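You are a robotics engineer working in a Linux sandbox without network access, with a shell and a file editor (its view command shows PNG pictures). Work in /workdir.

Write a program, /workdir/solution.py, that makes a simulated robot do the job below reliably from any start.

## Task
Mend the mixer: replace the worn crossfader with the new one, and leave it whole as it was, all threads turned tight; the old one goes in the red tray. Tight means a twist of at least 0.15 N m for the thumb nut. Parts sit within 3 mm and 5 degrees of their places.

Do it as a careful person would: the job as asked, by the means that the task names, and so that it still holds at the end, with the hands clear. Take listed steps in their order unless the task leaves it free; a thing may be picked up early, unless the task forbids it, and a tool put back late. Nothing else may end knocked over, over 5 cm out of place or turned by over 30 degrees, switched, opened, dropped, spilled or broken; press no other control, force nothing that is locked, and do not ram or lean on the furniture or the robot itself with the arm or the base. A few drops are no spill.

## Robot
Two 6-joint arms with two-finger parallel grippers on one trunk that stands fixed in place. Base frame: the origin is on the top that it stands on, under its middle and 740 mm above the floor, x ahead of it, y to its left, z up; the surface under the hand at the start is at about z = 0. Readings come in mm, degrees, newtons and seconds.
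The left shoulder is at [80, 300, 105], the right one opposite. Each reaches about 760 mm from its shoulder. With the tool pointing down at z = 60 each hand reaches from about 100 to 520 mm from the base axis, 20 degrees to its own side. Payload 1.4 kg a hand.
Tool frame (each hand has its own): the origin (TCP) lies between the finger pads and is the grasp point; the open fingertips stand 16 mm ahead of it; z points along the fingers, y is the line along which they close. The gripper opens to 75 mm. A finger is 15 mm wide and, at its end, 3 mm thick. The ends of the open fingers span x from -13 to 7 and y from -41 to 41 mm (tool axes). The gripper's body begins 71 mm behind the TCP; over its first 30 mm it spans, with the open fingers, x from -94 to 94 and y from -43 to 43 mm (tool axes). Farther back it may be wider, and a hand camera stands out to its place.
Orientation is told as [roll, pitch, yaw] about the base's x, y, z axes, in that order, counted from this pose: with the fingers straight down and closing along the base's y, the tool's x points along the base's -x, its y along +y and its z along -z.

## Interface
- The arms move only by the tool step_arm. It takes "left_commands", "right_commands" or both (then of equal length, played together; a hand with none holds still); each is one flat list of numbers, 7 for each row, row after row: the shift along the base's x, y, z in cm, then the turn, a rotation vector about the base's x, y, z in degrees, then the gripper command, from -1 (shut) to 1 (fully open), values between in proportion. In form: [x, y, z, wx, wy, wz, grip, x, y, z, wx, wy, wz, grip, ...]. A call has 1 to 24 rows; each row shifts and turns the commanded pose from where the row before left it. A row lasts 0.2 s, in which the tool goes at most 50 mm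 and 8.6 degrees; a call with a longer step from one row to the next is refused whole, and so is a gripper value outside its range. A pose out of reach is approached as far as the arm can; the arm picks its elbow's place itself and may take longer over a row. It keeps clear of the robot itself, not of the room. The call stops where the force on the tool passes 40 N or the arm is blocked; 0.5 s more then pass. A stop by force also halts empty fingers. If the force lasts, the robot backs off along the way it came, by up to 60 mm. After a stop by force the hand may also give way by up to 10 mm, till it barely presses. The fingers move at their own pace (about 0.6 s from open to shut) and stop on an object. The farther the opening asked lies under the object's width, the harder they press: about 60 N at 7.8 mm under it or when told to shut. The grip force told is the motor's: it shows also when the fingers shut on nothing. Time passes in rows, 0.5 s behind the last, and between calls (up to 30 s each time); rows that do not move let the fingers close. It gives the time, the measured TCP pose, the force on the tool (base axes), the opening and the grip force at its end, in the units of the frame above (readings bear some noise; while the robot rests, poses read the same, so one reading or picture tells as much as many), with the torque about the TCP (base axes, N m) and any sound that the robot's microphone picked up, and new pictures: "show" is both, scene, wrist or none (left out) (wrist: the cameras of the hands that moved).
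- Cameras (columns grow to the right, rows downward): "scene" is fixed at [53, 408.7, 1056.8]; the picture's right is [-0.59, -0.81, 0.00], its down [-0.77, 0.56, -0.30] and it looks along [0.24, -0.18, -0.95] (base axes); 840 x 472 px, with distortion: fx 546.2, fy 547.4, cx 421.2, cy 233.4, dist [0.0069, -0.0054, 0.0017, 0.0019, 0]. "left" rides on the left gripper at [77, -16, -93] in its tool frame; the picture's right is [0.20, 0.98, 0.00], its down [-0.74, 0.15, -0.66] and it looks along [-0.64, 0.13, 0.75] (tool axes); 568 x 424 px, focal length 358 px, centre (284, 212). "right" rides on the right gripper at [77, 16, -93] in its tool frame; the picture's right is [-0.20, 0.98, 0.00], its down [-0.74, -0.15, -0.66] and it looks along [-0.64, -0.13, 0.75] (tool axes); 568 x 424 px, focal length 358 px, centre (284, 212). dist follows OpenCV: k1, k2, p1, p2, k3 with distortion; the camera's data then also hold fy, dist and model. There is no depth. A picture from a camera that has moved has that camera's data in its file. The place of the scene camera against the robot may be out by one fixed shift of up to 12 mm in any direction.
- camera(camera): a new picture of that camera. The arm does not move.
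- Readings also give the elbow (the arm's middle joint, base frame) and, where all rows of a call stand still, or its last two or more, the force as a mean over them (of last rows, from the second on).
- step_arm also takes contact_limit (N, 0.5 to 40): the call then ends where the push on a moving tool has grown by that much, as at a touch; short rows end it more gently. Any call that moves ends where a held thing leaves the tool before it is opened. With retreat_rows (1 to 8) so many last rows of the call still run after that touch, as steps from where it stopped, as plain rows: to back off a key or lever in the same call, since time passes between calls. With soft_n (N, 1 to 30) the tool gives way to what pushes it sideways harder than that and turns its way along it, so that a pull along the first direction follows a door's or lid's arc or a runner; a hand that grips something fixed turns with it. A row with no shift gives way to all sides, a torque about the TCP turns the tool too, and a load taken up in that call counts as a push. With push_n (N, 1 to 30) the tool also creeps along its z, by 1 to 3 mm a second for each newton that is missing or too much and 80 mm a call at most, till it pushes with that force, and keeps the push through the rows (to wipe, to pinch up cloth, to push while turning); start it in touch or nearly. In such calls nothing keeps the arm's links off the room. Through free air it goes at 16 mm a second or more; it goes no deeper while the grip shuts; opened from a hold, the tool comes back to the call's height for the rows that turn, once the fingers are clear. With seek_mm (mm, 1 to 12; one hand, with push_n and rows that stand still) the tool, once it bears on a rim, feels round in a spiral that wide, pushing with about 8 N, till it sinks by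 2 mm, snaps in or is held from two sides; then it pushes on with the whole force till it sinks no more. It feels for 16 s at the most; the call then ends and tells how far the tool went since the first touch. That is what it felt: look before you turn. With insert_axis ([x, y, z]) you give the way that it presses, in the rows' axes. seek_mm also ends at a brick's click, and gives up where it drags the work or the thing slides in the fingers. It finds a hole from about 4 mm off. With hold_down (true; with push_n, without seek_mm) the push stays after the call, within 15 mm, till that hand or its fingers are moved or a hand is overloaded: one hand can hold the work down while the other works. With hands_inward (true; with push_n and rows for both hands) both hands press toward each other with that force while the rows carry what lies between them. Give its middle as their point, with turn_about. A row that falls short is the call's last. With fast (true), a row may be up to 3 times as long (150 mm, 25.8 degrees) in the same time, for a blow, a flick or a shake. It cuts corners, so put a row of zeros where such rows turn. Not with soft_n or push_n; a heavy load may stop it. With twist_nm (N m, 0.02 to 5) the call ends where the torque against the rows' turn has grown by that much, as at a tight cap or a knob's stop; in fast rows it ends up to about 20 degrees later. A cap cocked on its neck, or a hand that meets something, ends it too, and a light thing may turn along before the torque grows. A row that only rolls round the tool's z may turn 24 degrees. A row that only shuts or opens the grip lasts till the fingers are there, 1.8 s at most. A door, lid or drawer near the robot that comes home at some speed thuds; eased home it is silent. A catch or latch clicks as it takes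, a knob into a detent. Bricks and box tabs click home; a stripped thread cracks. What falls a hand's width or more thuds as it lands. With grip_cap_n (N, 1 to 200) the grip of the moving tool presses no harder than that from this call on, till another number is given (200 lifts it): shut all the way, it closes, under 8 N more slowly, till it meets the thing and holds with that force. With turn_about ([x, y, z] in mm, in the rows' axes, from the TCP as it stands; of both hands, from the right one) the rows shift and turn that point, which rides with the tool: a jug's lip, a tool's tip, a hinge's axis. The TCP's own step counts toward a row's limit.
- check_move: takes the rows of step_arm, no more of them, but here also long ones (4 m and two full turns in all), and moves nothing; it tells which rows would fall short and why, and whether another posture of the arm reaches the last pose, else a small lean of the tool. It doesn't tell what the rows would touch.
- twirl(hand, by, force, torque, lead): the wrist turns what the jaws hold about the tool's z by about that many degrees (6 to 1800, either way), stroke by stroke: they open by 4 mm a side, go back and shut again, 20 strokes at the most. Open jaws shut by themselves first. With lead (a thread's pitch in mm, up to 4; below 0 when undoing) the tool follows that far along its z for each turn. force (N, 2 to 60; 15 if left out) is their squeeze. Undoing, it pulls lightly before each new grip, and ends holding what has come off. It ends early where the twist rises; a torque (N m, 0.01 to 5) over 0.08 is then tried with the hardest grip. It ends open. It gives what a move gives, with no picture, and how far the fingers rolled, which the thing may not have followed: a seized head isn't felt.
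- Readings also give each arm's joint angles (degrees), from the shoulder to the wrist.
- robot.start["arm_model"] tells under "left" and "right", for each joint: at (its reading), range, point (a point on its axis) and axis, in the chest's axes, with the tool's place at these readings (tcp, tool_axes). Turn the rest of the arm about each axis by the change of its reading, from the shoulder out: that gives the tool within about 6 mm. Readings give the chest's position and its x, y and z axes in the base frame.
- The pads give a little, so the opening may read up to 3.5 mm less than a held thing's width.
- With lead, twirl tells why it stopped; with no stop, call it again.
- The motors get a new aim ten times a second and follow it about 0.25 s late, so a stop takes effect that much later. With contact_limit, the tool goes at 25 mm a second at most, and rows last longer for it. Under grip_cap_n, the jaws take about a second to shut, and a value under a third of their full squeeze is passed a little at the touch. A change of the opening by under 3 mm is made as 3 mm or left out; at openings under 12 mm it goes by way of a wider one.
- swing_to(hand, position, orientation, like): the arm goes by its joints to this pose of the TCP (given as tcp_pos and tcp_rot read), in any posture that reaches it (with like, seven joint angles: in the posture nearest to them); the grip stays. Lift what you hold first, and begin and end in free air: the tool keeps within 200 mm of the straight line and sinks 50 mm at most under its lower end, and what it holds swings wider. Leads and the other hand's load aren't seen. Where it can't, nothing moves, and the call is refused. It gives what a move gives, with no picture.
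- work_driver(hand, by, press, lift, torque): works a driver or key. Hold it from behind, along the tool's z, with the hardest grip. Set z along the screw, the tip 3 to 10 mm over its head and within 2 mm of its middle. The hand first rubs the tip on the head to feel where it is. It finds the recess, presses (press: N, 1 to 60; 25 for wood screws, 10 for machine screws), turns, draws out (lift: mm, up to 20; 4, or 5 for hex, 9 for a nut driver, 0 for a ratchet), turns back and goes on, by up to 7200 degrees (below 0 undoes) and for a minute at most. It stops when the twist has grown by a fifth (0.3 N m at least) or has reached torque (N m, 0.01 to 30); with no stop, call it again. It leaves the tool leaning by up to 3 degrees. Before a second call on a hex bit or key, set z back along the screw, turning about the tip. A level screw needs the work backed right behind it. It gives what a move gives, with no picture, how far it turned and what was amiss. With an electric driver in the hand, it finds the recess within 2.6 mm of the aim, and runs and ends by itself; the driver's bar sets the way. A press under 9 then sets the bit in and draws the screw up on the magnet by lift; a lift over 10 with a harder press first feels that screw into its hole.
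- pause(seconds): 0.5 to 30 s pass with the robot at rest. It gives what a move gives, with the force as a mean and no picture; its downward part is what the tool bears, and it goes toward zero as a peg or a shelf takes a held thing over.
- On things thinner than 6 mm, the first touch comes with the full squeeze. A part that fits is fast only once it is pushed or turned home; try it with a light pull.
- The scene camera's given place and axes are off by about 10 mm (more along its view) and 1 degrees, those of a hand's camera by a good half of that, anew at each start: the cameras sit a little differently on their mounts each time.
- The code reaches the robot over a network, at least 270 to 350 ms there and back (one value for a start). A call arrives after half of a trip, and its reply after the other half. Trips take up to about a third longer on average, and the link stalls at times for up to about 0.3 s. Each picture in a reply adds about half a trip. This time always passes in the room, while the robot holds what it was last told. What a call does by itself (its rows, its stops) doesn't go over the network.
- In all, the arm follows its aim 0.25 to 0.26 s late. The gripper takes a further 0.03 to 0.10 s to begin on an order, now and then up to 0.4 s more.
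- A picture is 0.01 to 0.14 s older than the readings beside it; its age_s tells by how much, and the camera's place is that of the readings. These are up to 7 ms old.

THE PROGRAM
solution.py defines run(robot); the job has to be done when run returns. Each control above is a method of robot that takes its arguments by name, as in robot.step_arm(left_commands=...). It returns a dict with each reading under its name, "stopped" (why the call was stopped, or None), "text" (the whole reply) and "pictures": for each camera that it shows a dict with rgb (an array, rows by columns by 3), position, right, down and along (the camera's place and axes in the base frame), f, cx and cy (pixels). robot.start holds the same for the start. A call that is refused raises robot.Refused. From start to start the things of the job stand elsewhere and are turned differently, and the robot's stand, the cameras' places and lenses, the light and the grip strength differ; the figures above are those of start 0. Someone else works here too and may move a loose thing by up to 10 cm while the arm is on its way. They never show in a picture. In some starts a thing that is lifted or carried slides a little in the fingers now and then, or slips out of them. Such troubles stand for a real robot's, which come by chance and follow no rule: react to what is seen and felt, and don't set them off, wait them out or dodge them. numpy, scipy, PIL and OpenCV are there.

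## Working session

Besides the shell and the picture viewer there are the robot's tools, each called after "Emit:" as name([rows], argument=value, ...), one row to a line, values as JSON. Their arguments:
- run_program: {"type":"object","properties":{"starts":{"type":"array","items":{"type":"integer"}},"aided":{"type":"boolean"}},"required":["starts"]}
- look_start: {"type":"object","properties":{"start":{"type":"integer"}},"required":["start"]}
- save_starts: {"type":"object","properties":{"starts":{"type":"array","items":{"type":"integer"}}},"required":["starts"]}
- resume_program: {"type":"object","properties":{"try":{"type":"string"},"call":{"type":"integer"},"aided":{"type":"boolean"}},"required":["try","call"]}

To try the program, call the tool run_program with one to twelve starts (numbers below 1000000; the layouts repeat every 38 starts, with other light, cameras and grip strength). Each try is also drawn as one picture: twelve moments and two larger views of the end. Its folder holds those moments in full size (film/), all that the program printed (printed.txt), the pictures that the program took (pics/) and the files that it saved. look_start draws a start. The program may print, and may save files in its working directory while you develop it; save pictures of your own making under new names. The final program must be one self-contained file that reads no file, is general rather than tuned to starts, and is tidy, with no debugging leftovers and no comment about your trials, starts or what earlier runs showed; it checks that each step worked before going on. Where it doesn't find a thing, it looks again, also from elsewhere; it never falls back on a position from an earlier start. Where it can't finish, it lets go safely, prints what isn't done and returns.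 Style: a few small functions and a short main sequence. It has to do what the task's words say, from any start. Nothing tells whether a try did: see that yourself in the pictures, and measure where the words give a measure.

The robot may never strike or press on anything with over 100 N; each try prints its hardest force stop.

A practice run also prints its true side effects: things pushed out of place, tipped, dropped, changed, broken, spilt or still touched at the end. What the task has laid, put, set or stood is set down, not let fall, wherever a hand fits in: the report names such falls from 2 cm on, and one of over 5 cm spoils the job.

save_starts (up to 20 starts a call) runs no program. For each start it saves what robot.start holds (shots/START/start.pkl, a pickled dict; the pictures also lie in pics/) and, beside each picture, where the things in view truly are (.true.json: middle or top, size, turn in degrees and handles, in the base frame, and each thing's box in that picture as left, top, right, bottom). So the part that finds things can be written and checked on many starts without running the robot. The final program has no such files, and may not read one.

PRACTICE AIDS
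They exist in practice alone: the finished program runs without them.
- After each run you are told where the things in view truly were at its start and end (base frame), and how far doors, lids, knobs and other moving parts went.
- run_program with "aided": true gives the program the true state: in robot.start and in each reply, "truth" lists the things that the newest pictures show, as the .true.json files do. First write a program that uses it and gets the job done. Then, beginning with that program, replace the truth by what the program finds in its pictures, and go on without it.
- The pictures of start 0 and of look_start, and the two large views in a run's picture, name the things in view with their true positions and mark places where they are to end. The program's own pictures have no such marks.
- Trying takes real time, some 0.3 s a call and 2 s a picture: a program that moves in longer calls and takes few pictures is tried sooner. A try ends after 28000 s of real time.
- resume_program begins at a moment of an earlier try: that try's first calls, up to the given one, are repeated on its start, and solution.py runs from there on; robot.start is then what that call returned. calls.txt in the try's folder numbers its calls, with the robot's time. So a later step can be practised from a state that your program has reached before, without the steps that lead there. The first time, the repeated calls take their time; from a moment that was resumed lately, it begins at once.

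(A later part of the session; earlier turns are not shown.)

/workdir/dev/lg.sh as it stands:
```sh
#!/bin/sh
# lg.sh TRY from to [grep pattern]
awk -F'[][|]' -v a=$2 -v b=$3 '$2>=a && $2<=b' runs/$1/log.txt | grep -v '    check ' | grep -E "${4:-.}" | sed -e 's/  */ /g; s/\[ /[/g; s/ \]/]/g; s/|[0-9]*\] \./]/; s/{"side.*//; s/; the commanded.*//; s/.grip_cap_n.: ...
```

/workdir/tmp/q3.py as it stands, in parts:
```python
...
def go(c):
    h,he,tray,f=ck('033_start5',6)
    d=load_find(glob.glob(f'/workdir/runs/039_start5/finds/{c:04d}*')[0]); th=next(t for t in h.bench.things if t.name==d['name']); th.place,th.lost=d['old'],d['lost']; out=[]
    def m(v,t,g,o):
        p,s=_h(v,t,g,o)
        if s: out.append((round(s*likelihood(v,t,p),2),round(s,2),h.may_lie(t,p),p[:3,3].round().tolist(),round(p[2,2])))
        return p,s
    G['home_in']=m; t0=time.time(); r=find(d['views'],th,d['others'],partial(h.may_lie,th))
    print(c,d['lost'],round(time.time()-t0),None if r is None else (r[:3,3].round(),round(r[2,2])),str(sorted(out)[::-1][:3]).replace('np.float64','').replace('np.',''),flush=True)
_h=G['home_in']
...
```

Emit:
run_program(starts=[56,58,61,64,67,7,10,25,32,8,36,37], aided=true)

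```text
start 56: the program ran to its end; ended at 1969 s after 692 calls; force stops 1, the hardest at 42 N; side effects: none; picture: runs/040_start56/film.png
truly, at the start (base frame, mm): scratch mixer middle [375.0, 155.0, 38.0], turned -132.0 degrees; face plate middle [319.0, 205.0, 69.0], turned -132.0 degrees; new crossfader middle [257.0, -6.0, 10.0], turned -52.0 degrees; thumb nut middle [341.0, 300.0, 69.0], turned -132.0 degrees; black fader cap middle [371.0, 207.0, 72.0], turned -132.0 degrees; thumb nut middle [227.0, 173.0, 69.0], turned -132.0 degrees; black fader cap middle [323.0, 154.0, 72.0], turned -132.0 degrees; red fader cap middle [295.0, 227.0, 72.0], turned -132.0 degrees; scrap tray top [408.0, 439.0, 4.0], turned -137.0 degrees; cable tie tub middle [460.0, -346.0, 56.0], turned -135.0 degrees; jack packet middle [368.0, -424.0, 20.0], turned -128.0 degrees; red tray middle [408.0, 439.0, 13.0], turned -137.0 degrees; contact cleaner tin middle [283.0, -509.0, 70.0], turned -135.0 degrees; leaflet middle [784.0, 261.0, 133.0], turned -130.0 degrees
truly, at the end (base frame, mm): scratch mixer middle [375.0, 155.0, 38.0], turned -132.0 degrees; face plate middle [318.0, 205.0, 69.0], turned -132.0 degrees; new crossfader middle [295.0, 227.0, 54.0], turned -132.0 degrees; thumb nut middle [341.0, 300.0, 69.0], turned -48.0 degrees; black fader cap middle [461.0, 319.0, 9.0], turned -46.0 degrees; thumb nut middle [211.0, 224.0, 12.0], turned -167.0 degrees; black fader cap middle [281.0, 448.0, 9.0], turned -136.0 degrees; red fader cap middle [343.0, 511.0, 9.0], turned -46.0 degrees; worn crossfader middle [410.0, 438.0, 23.0], turned -137.0 degrees; scrap tray top [408.0, 439.0, 4.0], turned -137.0 degrees; contact cleaner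 tin middle [283.0, -509.0, 70.0], turned -135.0 degrees; jack packet middle [368.0, -424.0, 20.0], turned -128.0 degrees; cable tie tub middle [460.0, -346.0, 56.0], turned -135.0 degrees; red tray middle [408.0, 439.0, 13.0], turned -137.0 degrees
[276] Trouble: DROP right nut 0.20.
[358] Trouble: DROP new crossfader 0.49.
[407] Trouble: stopped in row 1 (left hand): the force on the tool passed its limit at 42 N (the readings are from a
[482] Trouble: DROP face plate 0.74.
[650] Trouble: there is no way to move the right nut.
[692] Not done: screw on the right nut, press on the left cap, press on the right cap, press on the red cap.

start 58: the program ran to its end; ended at 1452 s after 540 calls; force stops 0; side effects: scratch worn was dropped, not set down; picture: runs/040_start58/film.png
truly, at the start (base frame, mm): scratch mixer middle [402.0, 48.0, 38.0], turned -129.0 degrees; face plate middle [344.0, 96.0, 69.0], turned -129.0 degrees; thumb nut middle [361.0, 191.0, 69.0], turned -129.0 degrees; black fader cap middle [395.0, 100.0, 72.0], turned -129.0 degrees; thumb nut middle [254.0, 59.0, 69.0], turned -129.0 degrees; black fader cap middle [350.0, 44.0, 72.0], turned -129.0 degrees; red fader cap middle [319.0, 116.0, 72.0], turned -129.0 degrees; worn crossfader middle [319.0, 116.0, 54.0], turned -129.0 degrees; scrap tray top [445.0, 418.0, 4.0], turned -134.0 degrees; cable tie tub middle [460.0, -346.0, 56.0], turned -135.0 degrees; jack packet middle [368.0, -424.0, 20.0], turned -128.0 degrees; red tray middle [445.0, 418.0, 13.0], turned -134.0 degrees; contact cleaner tin middle [283.0, -509.0, 70.0], turned -135.0 degrees; leaflet middle [760.0, 261.0, 133.0], turned -132.0 degrees
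truly, at the end (base frame, mm): 
[122] Trouble: DROP red cap 0.32.
[179] Trouble: the fingers do not get around the red cap.
[427] Trouble: DROP worn crossfader 0.91.
[439] Trouble: the worn crossfader is not where it was.
[477] Trouble: the worn crossfader is never where it was.
[487] Trouble: the worn crossfader is not where it was.
[523] Trouble: the worn crossfader is never where it was.
[533] Trouble: the worn crossfader is not where it was.
[540] Not done: scrap the worn crossfader, press on the new crossfader, lay on the face plate, screw on the left nut

start 61: the program ran to its end; ended at 471 s after 143 calls; force stops 0; side effects: none; picture: runs/040_start61/film.png
truly, at the start (base frame, mm): scratch mixer middle [468.0, 77.0, 38.0], turned -143.0 degrees; face plate middle [423.0, 137.0, 69.0], turned -143.0 degrees; new crossfader middle [262.0, -43.0, 10.0], turned 103.0 degrees; thumb nut middle [463.0, 225.0, 69.0], turned -143.0 degrees; black fader cap middle [474.0, 129.0, 72.0], turned -143.0 degrees; thumb nut middle [327.0, 123.0, 69.0], turned -143.0 degrees; black fader cap middle [417.0, 85.0, 72.0], turned -143.0 degrees; red fader cap middle [404.0, 162.0, 72.0], turned -143.0 degrees; worn crossfader middle [404.0, 162.0, 54.0], turned -143.0 degrees; scrap tray top [371.0, 362.0, 4.0], turned -126.0 degrees; cable tie tub middle [460.0, -346.0, 56.0], turned -135.0 degrees; red tray middle [371.0, 362.0, 13.0], turned -126.0 degrees; jack packet middle [368.0, -424.0, 20.0], turned -128.0 degrees
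truly, at the end (base frame, mm): scratch mixer middle [468.0, 77.0, 38.0], turned -143.0 degrees; face plate middle [423.0, 137.0, 69.0], turned -143.0 degrees; new crossfader middle [196.0, 92.0, 19.0], turned 3.0 degrees; thumb nut middle [462.0, 225.0, 69.0], turned -143.0 degrees; black fader cap middle [332.0, 148.0, 70.0], turned -92.0 degrees; thumb nut middle [327.0, 123.0, 69.0], turned -143.0 degrees; black fader cap middle [416.0, 85.0, 72.0], turned -143.0 degrees; red fader cap middle [403.0, 162.0, 72.0], turned -143.0 degrees; scrap tray top [371.0, 362.0, 4.0], turned -126.0 degrees; red tray middle [371.0, 362.0, 13.0], turned -126.0 degrees; contact cleaner tin middle [283.0, -509.0, 70.0], turned -135.0 degrees; jack packet middle [368.0, -424.0, 20.0], turned -128.0 degrees; cable tie tub middle [460.0, -346.0, 56.0], turned -135.0 degrees
[27] Trouble: there is no way to move the new crossfader.
[108] Trouble: DROP left cap 0.55.
[113] Trouble: there is no way to move the left cap.
[143] Not done: pull off the left cap, pull off the right cap, pull off the red cap, unscrew the left nut, unscrew t

start 64: the program ran to its end; ended at 812 s after 241 calls; force stops 0; side effects: none; picture: runs/040_start64/film.png
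truly, at the start (base frame, mm): scratch mixer middle [319.0, 99.0, 38.0], turned -149.0 degrees; face plate middle [280.0, 163.0, 69.0], turned -149.0 degrees; new crossfader middle [79.0, -78.0, 10.0], turned -152.0 degrees; thumb nut middle [328.0, 247.0, 69.0], turned -149.0 degrees; black fader cap middle [330.0, 150.0, 72.0], turned -149.0 degrees; thumb nut middle [183.0, 158.0, 69.0], turned -149.0 degrees; black fader cap middle [268.0, 112.0, 72.0], turned -149.0 degrees; red fader cap middle [263.0, 190.0, 72.0], turned -149.0 degrees; worn crossfader middle [263.0, 190.0, 54.0], turned -149.0 degrees; scrap tray top [461.0, 357.0, 4.0], turned -152.0 degrees; cable tie tub middle [389.0, -417.0, 56.0], turned -135.0 degrees; red tray middle [461.0, 357.0, 13.0], turned -152.0 degrees; jack packet middle [297.0, -495.0, 20.0], turned -128.0 degrees; contact cleaner tin middle [212.0, -580.0, 70.0], turned -135.0 degrees; leaflet middle [726.0, 46.0, 133.0], turned -136.0 degrees
truly, at the end (base frame, mm): scratch mixer middle [322.0, 101.0, 38.0], turned -150.0 degrees; face plate middle [284.0, 166.0, 69.0], turned -150.0 degrees; new crossfader middle [561.0, 236.0, 19.0], turned 151.0 degrees; thumb nut middle [335.0, 249.0, 69.0], turned -150.0 degrees; black fader cap middle [462.0, 221.0, 9.0], turned -149.0 degrees; thumb nut middle [187.0, 164.0, 69.0], turned -150.0 degrees; black fader cap middle [248.0, 52.0, 68.0], turned 171.0 degrees; red fader cap middle [268.0, 194.0, 72.0], turned -150.0 degrees; worn crossfader middle [268.0, 194.0, 54.0], turned -150.0 degrees; scrap tray top [461.0, 357.0, 4.0], turned -152.0 degrees; cable tie tub middle [389.0, -417.0, 56.0], turned -135.0 degrees; jack packet middle [297.0, -495.0, 20.0], turned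 -128.0 degrees; contact cleaner tin middle [212.0, -580.0, 70.0], turned -135.0 degrees; red tray middle [461.0, 357.0, 13.0], turned -152.0 degrees
[127] Trouble: DROP right cap 0.22.
[161] Trouble: the right cap is never where it was.
[176] Trouble: there is no way to move the right cap.
[208] Trouble: the fingers do not get around the right cap.
[241] Not done: pull off the right cap, pull off the red cap, unscrew the left nut, unscrew the right nut, lift off

start 67: the program ran to its end; ended at 657 s after 199 calls; force stops 0; side effects: none; picture: runs/040_start67/film.png
truly, at the start (base frame, mm): scratch mixer middle [372.0, 72.0, 38.0], turned -144.0 degrees; face plate middle [328.0, 133.0, 69.0], turned -144.0 degrees; new crossfader middle [196.0, 222.0, 10.0], turned 58.0 degrees; thumb nut middle [369.0, 221.0, 69.0], turned -144.0 degrees; black fader cap middle [379.0, 124.0, 72.0], turned -144.0 degrees; thumb nut middle [232.0, 120.0, 69.0], turned -144.0 degrees; black fader cap middle [321.0, 81.0, 72.0], turned -144.0 degrees; red fader cap middle [309.0, 158.0, 72.0], turned -144.0 degrees; worn crossfader middle [309.0, 158.0, 54.0], turned -144.0 degrees; scrap tray top [476.0, 364.0, 4.0], turned -65.0 degrees; cable tie tub middle [460.0, -346.0, 56.0], turned -135.0 degrees; red tray middle [476.0, 364.0, 13.0], turned -65.0 degrees; jack packet middle [368.0, -424.0, 20.0], turned -128.0 degrees; contact cleaner tin middle [283.0, -509.0, 70.0], turned -135.0 degrees; leaflet middle [851.0, 256.0, 133.0], turned -122.0 degrees
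truly, at the end (base frame, mm): scratch mixer middle [372.0, 72.0, 38.0], turned -144.0 degrees; face plate middle [328.0, 133.0, 69.0], turned -144.0 degrees; new crossfader middle [173.0, 26.0, 19.0], turned 14.0 degrees; thumb nut middle [369.0, 221.0, 69.0], turned -144.0 degrees; black fader cap middle [181.0, 79.0, 7.0], turned 147.0 degrees; thumb nut middle [232.0, 120.0, 69.0], turned -144.0 degrees; black fader cap middle [321.0, 81.0, 72.0], turned -144.0 degrees; red fader cap middle [309.0, 158.0, 72.0], turned -144.0 degrees; worn crossfader middle [309.0, 158.0, 54.0], turned -144.0 degrees; scrap tray top [476.0, 364.0, 4.0], turned -65.0 degrees; contact cleaner tin middle [283.0, -509.0, 70.0], turned -135.0 degrees; jack packet middle [368.0, -424.0, 20.0], turned -128.0 degrees; cable tie tub middle [460.0, -346.0, 56.0], turned -135.0 degrees; red tray middle [476.0, 364.0, 13.0], turned -65.0 degrees
[90] Trouble: DROP left cap 0.66.
[109] Trouble: there is no way to move the left cap.
[154] Trouble: stopped in row 5 (right hand): the arm was blocked (forearm on something outside); the commanded pose
[169] Trouble: stopped in row 23 (right hand): the arm was blocked (forearm on something outside); the commanded pos
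[199] Not done: pull off the left cap, pull off the right cap, pull off the red cap, unscrew the left nut, unscrew t

start 7: the program ran to its end; ended at 2605 s after 913 calls; force stops 0; side effects: none; picture: runs/040_start7/film.png
truly, at the start (base frame, mm): scratch mixer middle [354.0, 209.0, 38.0], turned -128.0 degrees; face plate middle [294.0, 254.0, 69.0], turned -128.0 degrees; thumb nut middle [309.0, 350.0, 69.0], turned -128.0 degrees; black fader cap middle [346.0, 260.0, 72.0], turned -128.0 degrees; thumb nut middle [205.0, 216.0, 69.0], turned -128.0 degrees; black fader cap middle [302.0, 203.0, 72.0], turned -128.0 degrees; red fader cap middle [269.0, 274.0, 72.0], turned -128.0 degrees; scrap tray top [505.0, 391.0, 4.0], turned -150.0 degrees; cable tie tub middle [460.0, -346.0, 56.0], turned -135.0 degrees; jack packet middle [368.0, -424.0, 20.0], turned -128.0 degrees; red tray middle [505.0, 391.0, 13.0], turned -150.0 degrees; contact cleaner tin middle [283.0, -509.0, 70.0], turned -135.0 degrees; leaflet middle [793.0, 199.0, 133.0], turned -147.0 degrees
truly, at the end (base frame, mm): scratch mixer middle [354.0, 207.0, 38.0], turned -127.0 degrees; face plate middle [294.0, 251.0, 69.0], turned -127.0 degrees; new crossfader middle [268.0, 271.0, 54.0], turned -127.0 degrees; thumb nut middle [307.0, 348.0, 69.0], turned -33.0 degrees; black fader cap middle [345.0, 258.0, 72.0], turned -127.0 degrees; thumb nut middle [205.0, 212.0, 69.0], turned -38.0 degrees; black fader cap middle [302.0, 201.0, 72.0], turned -127.0 degrees; red fader cap middle [418.0, 325.0, 9.0], turned 63.0 degrees; worn crossfader middle [505.0, 390.0, 23.0], turned -135.0 degrees; scrap tray top [506.0, 392.0, 4.0], turned -150.0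 degrees; contact cleaner tin middle [283.0, -509.0, 70.0], turned -135.0 degrees; jack packet middle [368.0, -424.0, 20.0], turned -128.0 degrees; cable tie tub middle [460.0, -346.0, 56.0], turned -135.0 degrees; red tray middle [506.0, 392.0, 13.0], turned -150.0 degrees
[98] Trouble: DROP right cap 0.07.
[336] Trouble: DROP face plate 0.30.
[384] Trouble: DROP new crossfader 0.34.
[799] Trouble: DROP red cap 0.53.
[843] Trouble: the red cap is not to be seen.
[859] Trouble: there is no way to move the red cap.
[913] Not done: press on the red cap.

start 10: the program ran to its end; ended at 2284 s after 733 calls; force stops 0; side effects: none; picture: runs/040_start10/film.png
truly, at the start (base frame, mm): scratch mixer middle [326.0, 89.0, 38.0], turned -136.0 degrees; face plate middle [274.0, 143.0, 69.0], turned -136.0 degrees; new crossfader middle [149.0, 12.0, 10.0], turned 25.0 degrees; thumb nut middle [303.0, 236.0, 69.0], turned -136.0 degrees; black fader cap middle [326.0, 141.0, 72.0], turned -136.0 degrees; thumb nut middle [180.0, 119.0, 69.0], turned -136.0 degrees; black fader cap middle [273.0, 91.0, 72.0], turned -136.0 degrees; red fader cap middle [252.0, 166.0, 72.0], turned -136.0 degrees; worn crossfader middle [252.0, 166.0, 54.0], turned -136.0 degrees; scrap tray top [528.0, 327.0, 4.0], turned 153.0 degrees; cable tie tub middle [424.0, -382.0, 56.0], turned -135.0 degrees; red tray middle [528.0, 327.0, 13.0], turned 153.0 degrees; jack packet middle [332.0, -460.0, 20.0], turned -128.0 degrees; contact cleaner tin middle [247.0, -544.0, 70.0], turned -135.0 degrees; leaflet middle [793.0, 195.0, 133.0], turned -129.0 degrees
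truly, at the end (base frame, mm): scratch mixer middle [326.0, 89.0, 38.0], turned -136.0 degrees; face plate middle [274.0, 143.0, 69.0], turned -137.0 degrees; new crossfader middle [252.0, 166.0, 54.0], turned 44.0 degrees; thumb nut middle [303.0, 236.0, 69.0], turned -56.0 degrees; black fader cap middle [326.0, 141.0, 72.0], turned -136.0 degrees; thumb nut middle [180.0, 119.0, 69.0], turned -28.0 degrees; black fader cap middle [425.0, -209.0, 7.0], turned 83.0 degrees; red fader cap middle [92.0, 71.0, 9.0], turned -149.0 degrees; worn crossfader middle [520.0, 323.0, 14.0], turned 137.0 degrees; scrap tray top [528.0, 328.0, 4.0], turned 153.0 degrees; jack packet middle [332.0, -460.0, 20.0], turned -128.0 degrees; contact cleaner tin middle [247.0, -544.0, 70.0], turned -135.0 degrees; cable tie tub middle [424.0, -382.0, 56.0], turned -135.0 degrees; red tray middle [528.0, 328.0, 13.0], turned 153.0 degrees
[140] Trouble: DROP right cap 0.83.
[316] Trouble: DROP face plate 0.73.
[343] Trouble: DROP worn crossfader 0.73.
[679] Trouble: there is no way to move the right cap.
[733] Not done: press on the right cap, press on the red cap.

start 25: the program ran to its end; ended at 377 s after 99 calls; force stops 0; side effects: none; picture: runs/040_start25/film.png
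truly, at the start (base frame, mm): scratch mixer middle [328.0, -227.0, 38.0], turned 132.0 degrees; face plate middle [383.0, -177.0, 69.0], turned 132.0 degrees; thumb nut middle [475.0, -208.0, 69.0], turned 132.0 degrees; black fader cap middle [380.0, -228.0, 72.0], turned 132.0 degrees; thumb nut middle [361.0, -82.0, 69.0], turned 132.0 degrees; black fader cap middle [332.0, -175.0, 72.0], turned 132.0 degrees; red fader cap middle [407.0, -155.0, 72.0], turned 132.0 degrees; worn crossfader middle [407.0, -155.0, 54.0], turned 132.0 degrees; scrap tray top [451.0, -519.0, 4.0], turned 118.0 degrees; red tray middle [451.0, -519.0, 13.0], turned 118.0 degrees; leaflet middle [269.0, -677.0, 133.0], turned 127.0 degrees
truly, at the end (base frame, mm): scratch mixer middle [328.0, -227.0, 38.0], turned 132.0 degrees; face plate middle [383.0, -177.0, 69.0], turned 132.0 degrees; thumb nut middle [475.0, -208.0, 69.0], turned 132.0 degrees; black fader cap middle [685.0, -501.0, 12.0], turned 73.0 degrees; thumb nut middle [361.0, -82.0, 69.0], turned 132.0 degrees; black fader cap middle [332.0, -175.0, 72.0], turned 132.0 degrees; red fader cap middle [407.0, -155.0, 72.0], turned 132.0 degrees; scrap tray top [451.0, -519.0, 4.0], turned 118.0 degrees; red tray middle [451.0, -519.0, 13.0], turned 118.0 degrees; leaflet middle [269.0, -677.0, 133.0], turned 127.0 degrees
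[65] Trouble: DROP left cap 0.52.
[71] Trouble: there is no way to move the left cap.
[99] Not done: pull off the left cap, pull off the right cap, pull off the red cap, unscrew the left nut, unscrew t

start 32: the program ran to its end; ended at 471 s after 135 calls; force stops 0; side effects: none; picture: runs/040_start32/film.png
truly, at the start (base frame, mm): scratch mixer middle [253.0, 168.0, 38.0], turned 177.0 degrees; face plate middle [257.0, 242.0, 69.0], turned 177.0 degrees; new crossfader middle [122.0, -106.0, 10.0], turned -63.0 degrees; thumb nut middle [345.0, 285.0, 69.0], turned 177.0 degrees; black fader cap middle [291.0, 204.0, 72.0], turned 177.0 degrees; black fader cap middle [219.0, 208.0, 72.0], turned 177.0 degrees; red fader cap middle [259.0, 274.0, 72.0], turned 177.0 degrees; worn crossfader middle [259.0, 274.0, 54.0], turned 177.0 degrees; scrap tray top [506.0, 53.0, 4.0], turned 141.0 degrees; leaflet middle [523.0, -323.0, 133.0], turned -178.0 degrees; red tray middle [506.0, 53.0, 13.0], turned 141.0 degrees
truly, at the end (base frame, mm): scratch mixer middle [253.0, 168.0, 38.0], turned 177.0 degrees; face plate middle [257.0, 242.0, 69.0], turned 177.0 degrees; thumb nut middle [345.0, 285.0, 69.0], turned 177.0 degrees; black fader cap middle [288.0, 159.0, 68.0], turned -48.0 degrees; thumb nut middle [175.0, 294.0, 69.0], turned 177.0 degrees; black fader cap middle [219.0, 208.0, 72.0], turned 177.0 degrees; red fader cap middle [259.0, 274.0, 72.0], turned 177.0 degrees; worn crossfader middle [259.0, 274.0, 54.0], turned 177.0 degrees; scrap tray top [506.0, 53.0, 4.0], turned 141.0 degrees; leaflet middle [523.0, -323.0, 133.0], turned -178.0 degrees; red tray middle [506.0, 53.0, 13.0], turned 141.0 degrees
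[92] Trouble: DROP left cap 0.03.
[113] Trouble: there is no way to move the left cap.
[135] Not done: pull off the left cap, pull off the right cap, pull off the red cap, unscrew the left nut, unscrew t

start 8: the program ran to its end; ended at 735 s after 221 calls; force stops 0; side effects: none; picture: runs/040_start8/film.png
truly, at the start (base frame, mm): scratch mixer middle [378.0, -279.0, 38.0], turned -40.0 degrees; face plate middle [329.0, -336.0, 69.0], turned -40.0 degrees; new crossfader middle [625.0, -299.0, 10.0], turned 101.0 degrees; thumb nut middle [234.0, -317.0, 69.0], turned -40.0 degrees; black fader cap middle [326.0, -285.0, 72.0], turned -40.0 degrees; thumb nut middle [364.0, -427.0, 69.0], turned -40.0 degrees; black fader cap middle [381.0, -331.0, 72.0], turned -40.0 degrees; red fader cap middle [309.0, -361.0, 72.0], turned -40.0 degrees; worn crossfader middle [309.0, -361.0, 54.0], turned -40.0 degrees; scrap tray top [161.0, -120.0, 4.0], turned -20.0 degrees; red tray middle [161.0, -120.0, 13.0], turned -20.0 degrees; leaflet middle [440.0, 224.0, 133.0], turned -56.0 degrees; gaffer roll middle [64.0, 700.0, 24.0], turned -45.0 degrees
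truly, at the end (base frame, mm): scratch mixer middle [378.0, -279.0, 38.0], turned -40.0 degrees; face plate middle [330.0, -336.0, 69.0], turned -40.0 degrees; new crossfader middle [311.0, -530.0, 19.0], turned 131.0 degrees; thumb nut middle [234.0, -318.0, 69.0], turned -40.0 degrees; black fader cap middle [250.0, -448.0, 9.0], turned -47.0 degrees; thumb nut middle [364.0, -427.0, 69.0], turned -40.0 degrees; black fader cap middle [480.0, -417.0, 9.0], turned 102.0 degrees; red fader cap middle [309.0, -361.0, 72.0], turned -40.0 degrees; worn crossfader middle [309.0, -361.0, 54.0], turned -40.0 degrees; scrap tray top [161.0, -120.0, 4.0], turned -20.0 degrees; red tray middle [161.0, -120.0, 13.0], turned -20.0 degrees; leaflet middle [440.0, 224.0, 133.0], turned -56.0 degrees
[29] Trouble: the fingers missed the new crossfader.
[64] Trouble: the fingers do not get around the new crossfader.
[172] Trouble: DROP right cap 0.83.
[186] Trouble: there is no way to move the right cap.
[221] Not done: pull off the right cap, pull off the red cap, unscrew the left nut, unscrew the right nut, lift off

start 36: the program ran to its end; ended at 2948 s after 1120 calls; force stops 0; side effects: none; picture: runs/040_start36/film.png
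truly, at the start (base frame, mm): scratch mixer middle [428.0, 93.0, 38.0], turned -133.0 degrees; face plate middle [374.0, 144.0, 69.0], turned -133.0 degrees; new crossfader middle [259.0, -40.0, 10.0], turned 48.0 degrees; thumb nut middle [398.0, 239.0, 69.0], turned -133.0 degrees; black fader cap middle [425.0, 145.0, 72.0], turned -133.0 degrees; thumb nut middle [281.0, 115.0, 69.0], turned -133.0 degrees; black fader cap middle [376.0, 93.0, 72.0], turned -133.0 degrees; red fader cap middle [350.0, 166.0, 72.0], turned -133.0 degrees; worn crossfader middle [350.0, 166.0, 54.0], turned -133.0 degrees; cable tie tub middle [460.0, -346.0, 56.0], turned -135.0 degrees; jack packet middle [368.0, -424.0, 20.0], turned -128.0 degrees; red tray middle [500.0, 425.0, 13.0], turned -145.0 degrees; leaflet middle [769.0, 273.0, 133.0], turned -115.0 degrees
truly, at the end (base frame, mm): scratch mixer middle [428.0, 93.0, 38.0], turned -134.0 degrees; face plate middle [373.0, 144.0, 69.0], turned -133.0 degrees; new crossfader middle [351.0, 166.0, 54.0], turned 46.0 degrees; thumb nut middle [398.0, 238.0, 69.0], turned -13.0 degrees; black fader cap middle [426.0, 145.0, 72.0], turned -133.0 degrees; thumb nut middle [281.0, 115.0, 69.0], turned 23.0 degrees; black fader cap middle [325.0, 113.0, 73.0], turned 138.0 degrees; red fader cap middle [281.0, 401.0, 9.0], turned -8.0 degrees; worn crossfader middle [500.0, 426.0, 23.0], turned -145.0 degrees; scrap tray top [500.0, 425.0, 4.0], turned -145.0 degrees; contact cleaner tin middle [283.0, -509.0, 70.0], turned -135.0 degrees; jack packet middle [368.0, -424.0, 20.0], turned -128.0 degrees; cable tie tub middle [460.0, -346.0, 56.0], turned -135.0 degrees; red tray middle [500.0, 425.0, 13.0], turned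 -145.0 degrees
[210] Trouble: DROP left nut 0.48.
[458] Trouble: DROP new crossfader 0.10.
[505] Trouble: stopped in row 5 (left hand): the held thing left the tool; the commanded pose is now the measured on
[622] Trouble: DROP face plate 0.73.
[985] Trouble: DROP right cap 0.86.
[1015] Trouble: the fingers missed the right cap.
[1042] Trouble: the right cap is never where it was.
[1068] Trouble: the fingers missed the right cap.
[1091] Trouble: the fingers do not get around the right cap.
[1113] Trouble: there is no way to move the right cap.
[1120] Not done: press on the right cap, press on the red cap.

start 37: the program ran to its end; ended at 640 s after 191 calls; force stops 0; side effects: none; picture: runs/040_start37/film.png
truly, at the start (base frame, mm): scratch mixer middle [368.0, -209.0, 38.0], turned 128.0 degrees; face plate middle [427.0, -163.0, 69.0], turned 128.0 degrees; new crossfader middle [-9.0, -195.0, 10.0], turned -117.0 degrees; thumb nut middle [516.0, -202.0, 69.0], turned 128.0 degrees; black fader cap middle [420.0, -214.0, 72.0], turned 128.0 degrees; thumb nut middle [412.0, -67.0, 69.0], turned 128.0 degrees; black fader cap middle [376.0, -157.0, 72.0], turned 128.0 degrees; red fader cap middle [452.0, -144.0, 72.0], turned 128.0 degrees; worn crossfader middle [452.0, -144.0, 54.0], turned 128.0 degrees; scrap tray top [417.0, -571.0, 4.0], turned 157.0 degrees; red tray middle [417.0, -571.0, 13.0], turned 157.0 degrees
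truly, at the end (base frame, mm): scratch mixer middle [368.0, -209.0, 38.0], turned 128.0 degrees; face plate middle [427.0, -163.0, 69.0], turned 128.0 degrees; new crossfader middle [307.0, -496.0, 19.0], turned 61.0 degrees; thumb nut middle [516.0, -202.0, 69.0], turned 128.0 degrees; black fader cap middle [402.0, -414.0, 9.0], turned -91.0 degrees; thumb nut middle [412.0, -67.0, 69.0], turned 128.0 degrees; black fader cap middle [326.0, -528.0, 9.0], turned -92.0 degrees; red fader cap middle [452.0, -144.0, 72.0], turned 128.0 degrees; scrap tray top [417.0, -571.0, 4.0], turned 157.0 degrees; red tray middle [417.0, -571.0, 13.0], turned 157.0 degrees
[95] Trouble: DROP right cap 0.43.
[107] Trouble: there is no way to move the right cap.
[191] Not done: pull off the right cap, pull off the red cap, unscrew the left nut, unscrew the right nut, lift off
```

```bash
cd /workdir; for a in 61:108:125 64:127:210 32:92:120 36:985:1115 8:172:192 37:95:112 67:90:112 7:799:862 56:645:656 10:670:685 58:427:480; do IFS=: read t a b <<< "$a"; echo "== $t: $(W=400 sh dev/lg.sh 040_start$t $a $b 'find' | sed -E 's/np.float64//; s/array//; s/\|[0-9]+\] find [a-z]+ [a-z]+ (LOST )?1//; s/[()]//g; s/\.[0-9]([],])/\1/g' | tr '\n' ' ' | cut -c1-520)"; done
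```

```text
== 61: [113 [548, 168, 7], 115, 1.0 [117 [357, 37, 5], 127, 1.0 [121 [532, 241, 7], 132, 1.0 [125 [435. , 232, 74], -179, -0.0 
== 64: [132 None [134 None [137 [462. , 138. , 23], 116, -1.0 [144 None [146 [432, 150, 25], 118, -1.0 [150 [365, 290, -3], 119, -1.0 [154 None [156 [301, 267, 78], 27, -1.0 [161 [177, 70, 20], 118, -1.0 [167 [178, 87, 17], 121, -1.0 [176 [184, 96, 1], 118, -0.0 [181 [375, 235, 36], 120, -1.0 [185 [376, 234. , -1.], -60, 0.0 [191 [391, 226, -18], -61, 1.0 [195 [400, 186, 24], -60, -0.0 [201 [394, 170, 31], -61, -0.0 
== 32: [97 None [99 None [101 None [103 [373, 221, 36], 83, 1.0 [110 None [113 [379, 222, 52.], -95, -1.0 [117 [378, 222, 52.], -95, -1.0 
== 36: [990 [364. , 103, 63], 148, -0.0 [999 [341, 131, 32], 71, -0.0 [1004 [353, 100, 34], -112, 0.0 [1008 [345, 111, 31], -111, 0.0 [1020 [333, 104, 70], -26, -0.0 [1027 [345, 105, 67], 68, -0.0 [1032 [327, 105, 74], -18, 0.0 [1037 [346, 107, 69], 74, -0.0 [1042 [327, 109, 91], 70, -1.0 [1046 [331, 106, 73], -24, -0.0 [1055 [328, 109, 68], -20, -0.0 [1074 [326, 104, 70], -26, -0.0 [1081 [325, 108, 56], -22, -0.0 [1096 [325, 105, 72], -26, -0.0 [1103 [321, 111, 67], -111, 0.0 [1108 [340, 119, 64.], 161, -0.0 [1113 [328, 
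== 8: [178 None [180 [485, -377, 30], 44, -1.0 [186 [566, -373. , 9], -123, -0.0 [190 [377, -362, 75], 141, -1.0 
== 37: [101 [482, -108, 84], 130, -1.0 [107 [428, 32, 26], 134, 1.0 [112 [442, 24, 33], 136, -0.0 
== 67: [96 [184, 47, -3], 150, -1.0 [104 [227, 61, 67], -140, 0.0 [109 [531, -152, -2], 36, -1.0 
== 7: [804 None [806 None [808 None [810 None [812 None [815 None [817 None [820 None [822 None [825 None [827 None [830 None [833 None [835 None [848 None [850 None [852 [476, 335, 1], 16, -0.0 [859 [417, 326. , -4.], 151, 1.0 
== 56: [646 None [648 None [650 [427, 274, 16], 135, 0.0 [654 None [656 [439, 271, 18], 135, 1.0 
== 10: [674 None [677 None [679 [496, 294, 11], -44, 0.0 [683 [637, 688, 9], -48, 0.0 
== 58: [433 [432, 408, 10.], 72, 0.0 [438 [435, 406, 9.], 71, 0.0 [443 [432, 408, 9], 72, 0.0 [448 None [451 None [453 [434, 412, 8], 72, 0.0 [458 None [461 [433, 409, 8], 73, -0.0 [466 None [469 [433, 409, 8], 73, 0.0 [474 None [477 [432, 409, 9], 72, 0.0 
```

```bash
cd /workdir && wc -l src/* && cat build.sh
```

```text
   74 src/10_geometry.py
  141 src/20_shapes.py
  269 src/30_vision.py
  166 src/40_arm.py
  281 src/50_things.py
   80 src/55_bench.py
  388 src/60_hand.py
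  250 src/70_job.py
  111 src/80_main.py
 1760 total
cd /workdir; cat src/*.py > solution.py
[ -n "$1" ] && printf '\n\n_CFG = %s\n' "$(python3 -c "import json;print(repr(json.load(open('tmp/cfg.json'))))")" >> solution.py
for t in "$@"; do cat dev/$t.py >> solution.py; done
```

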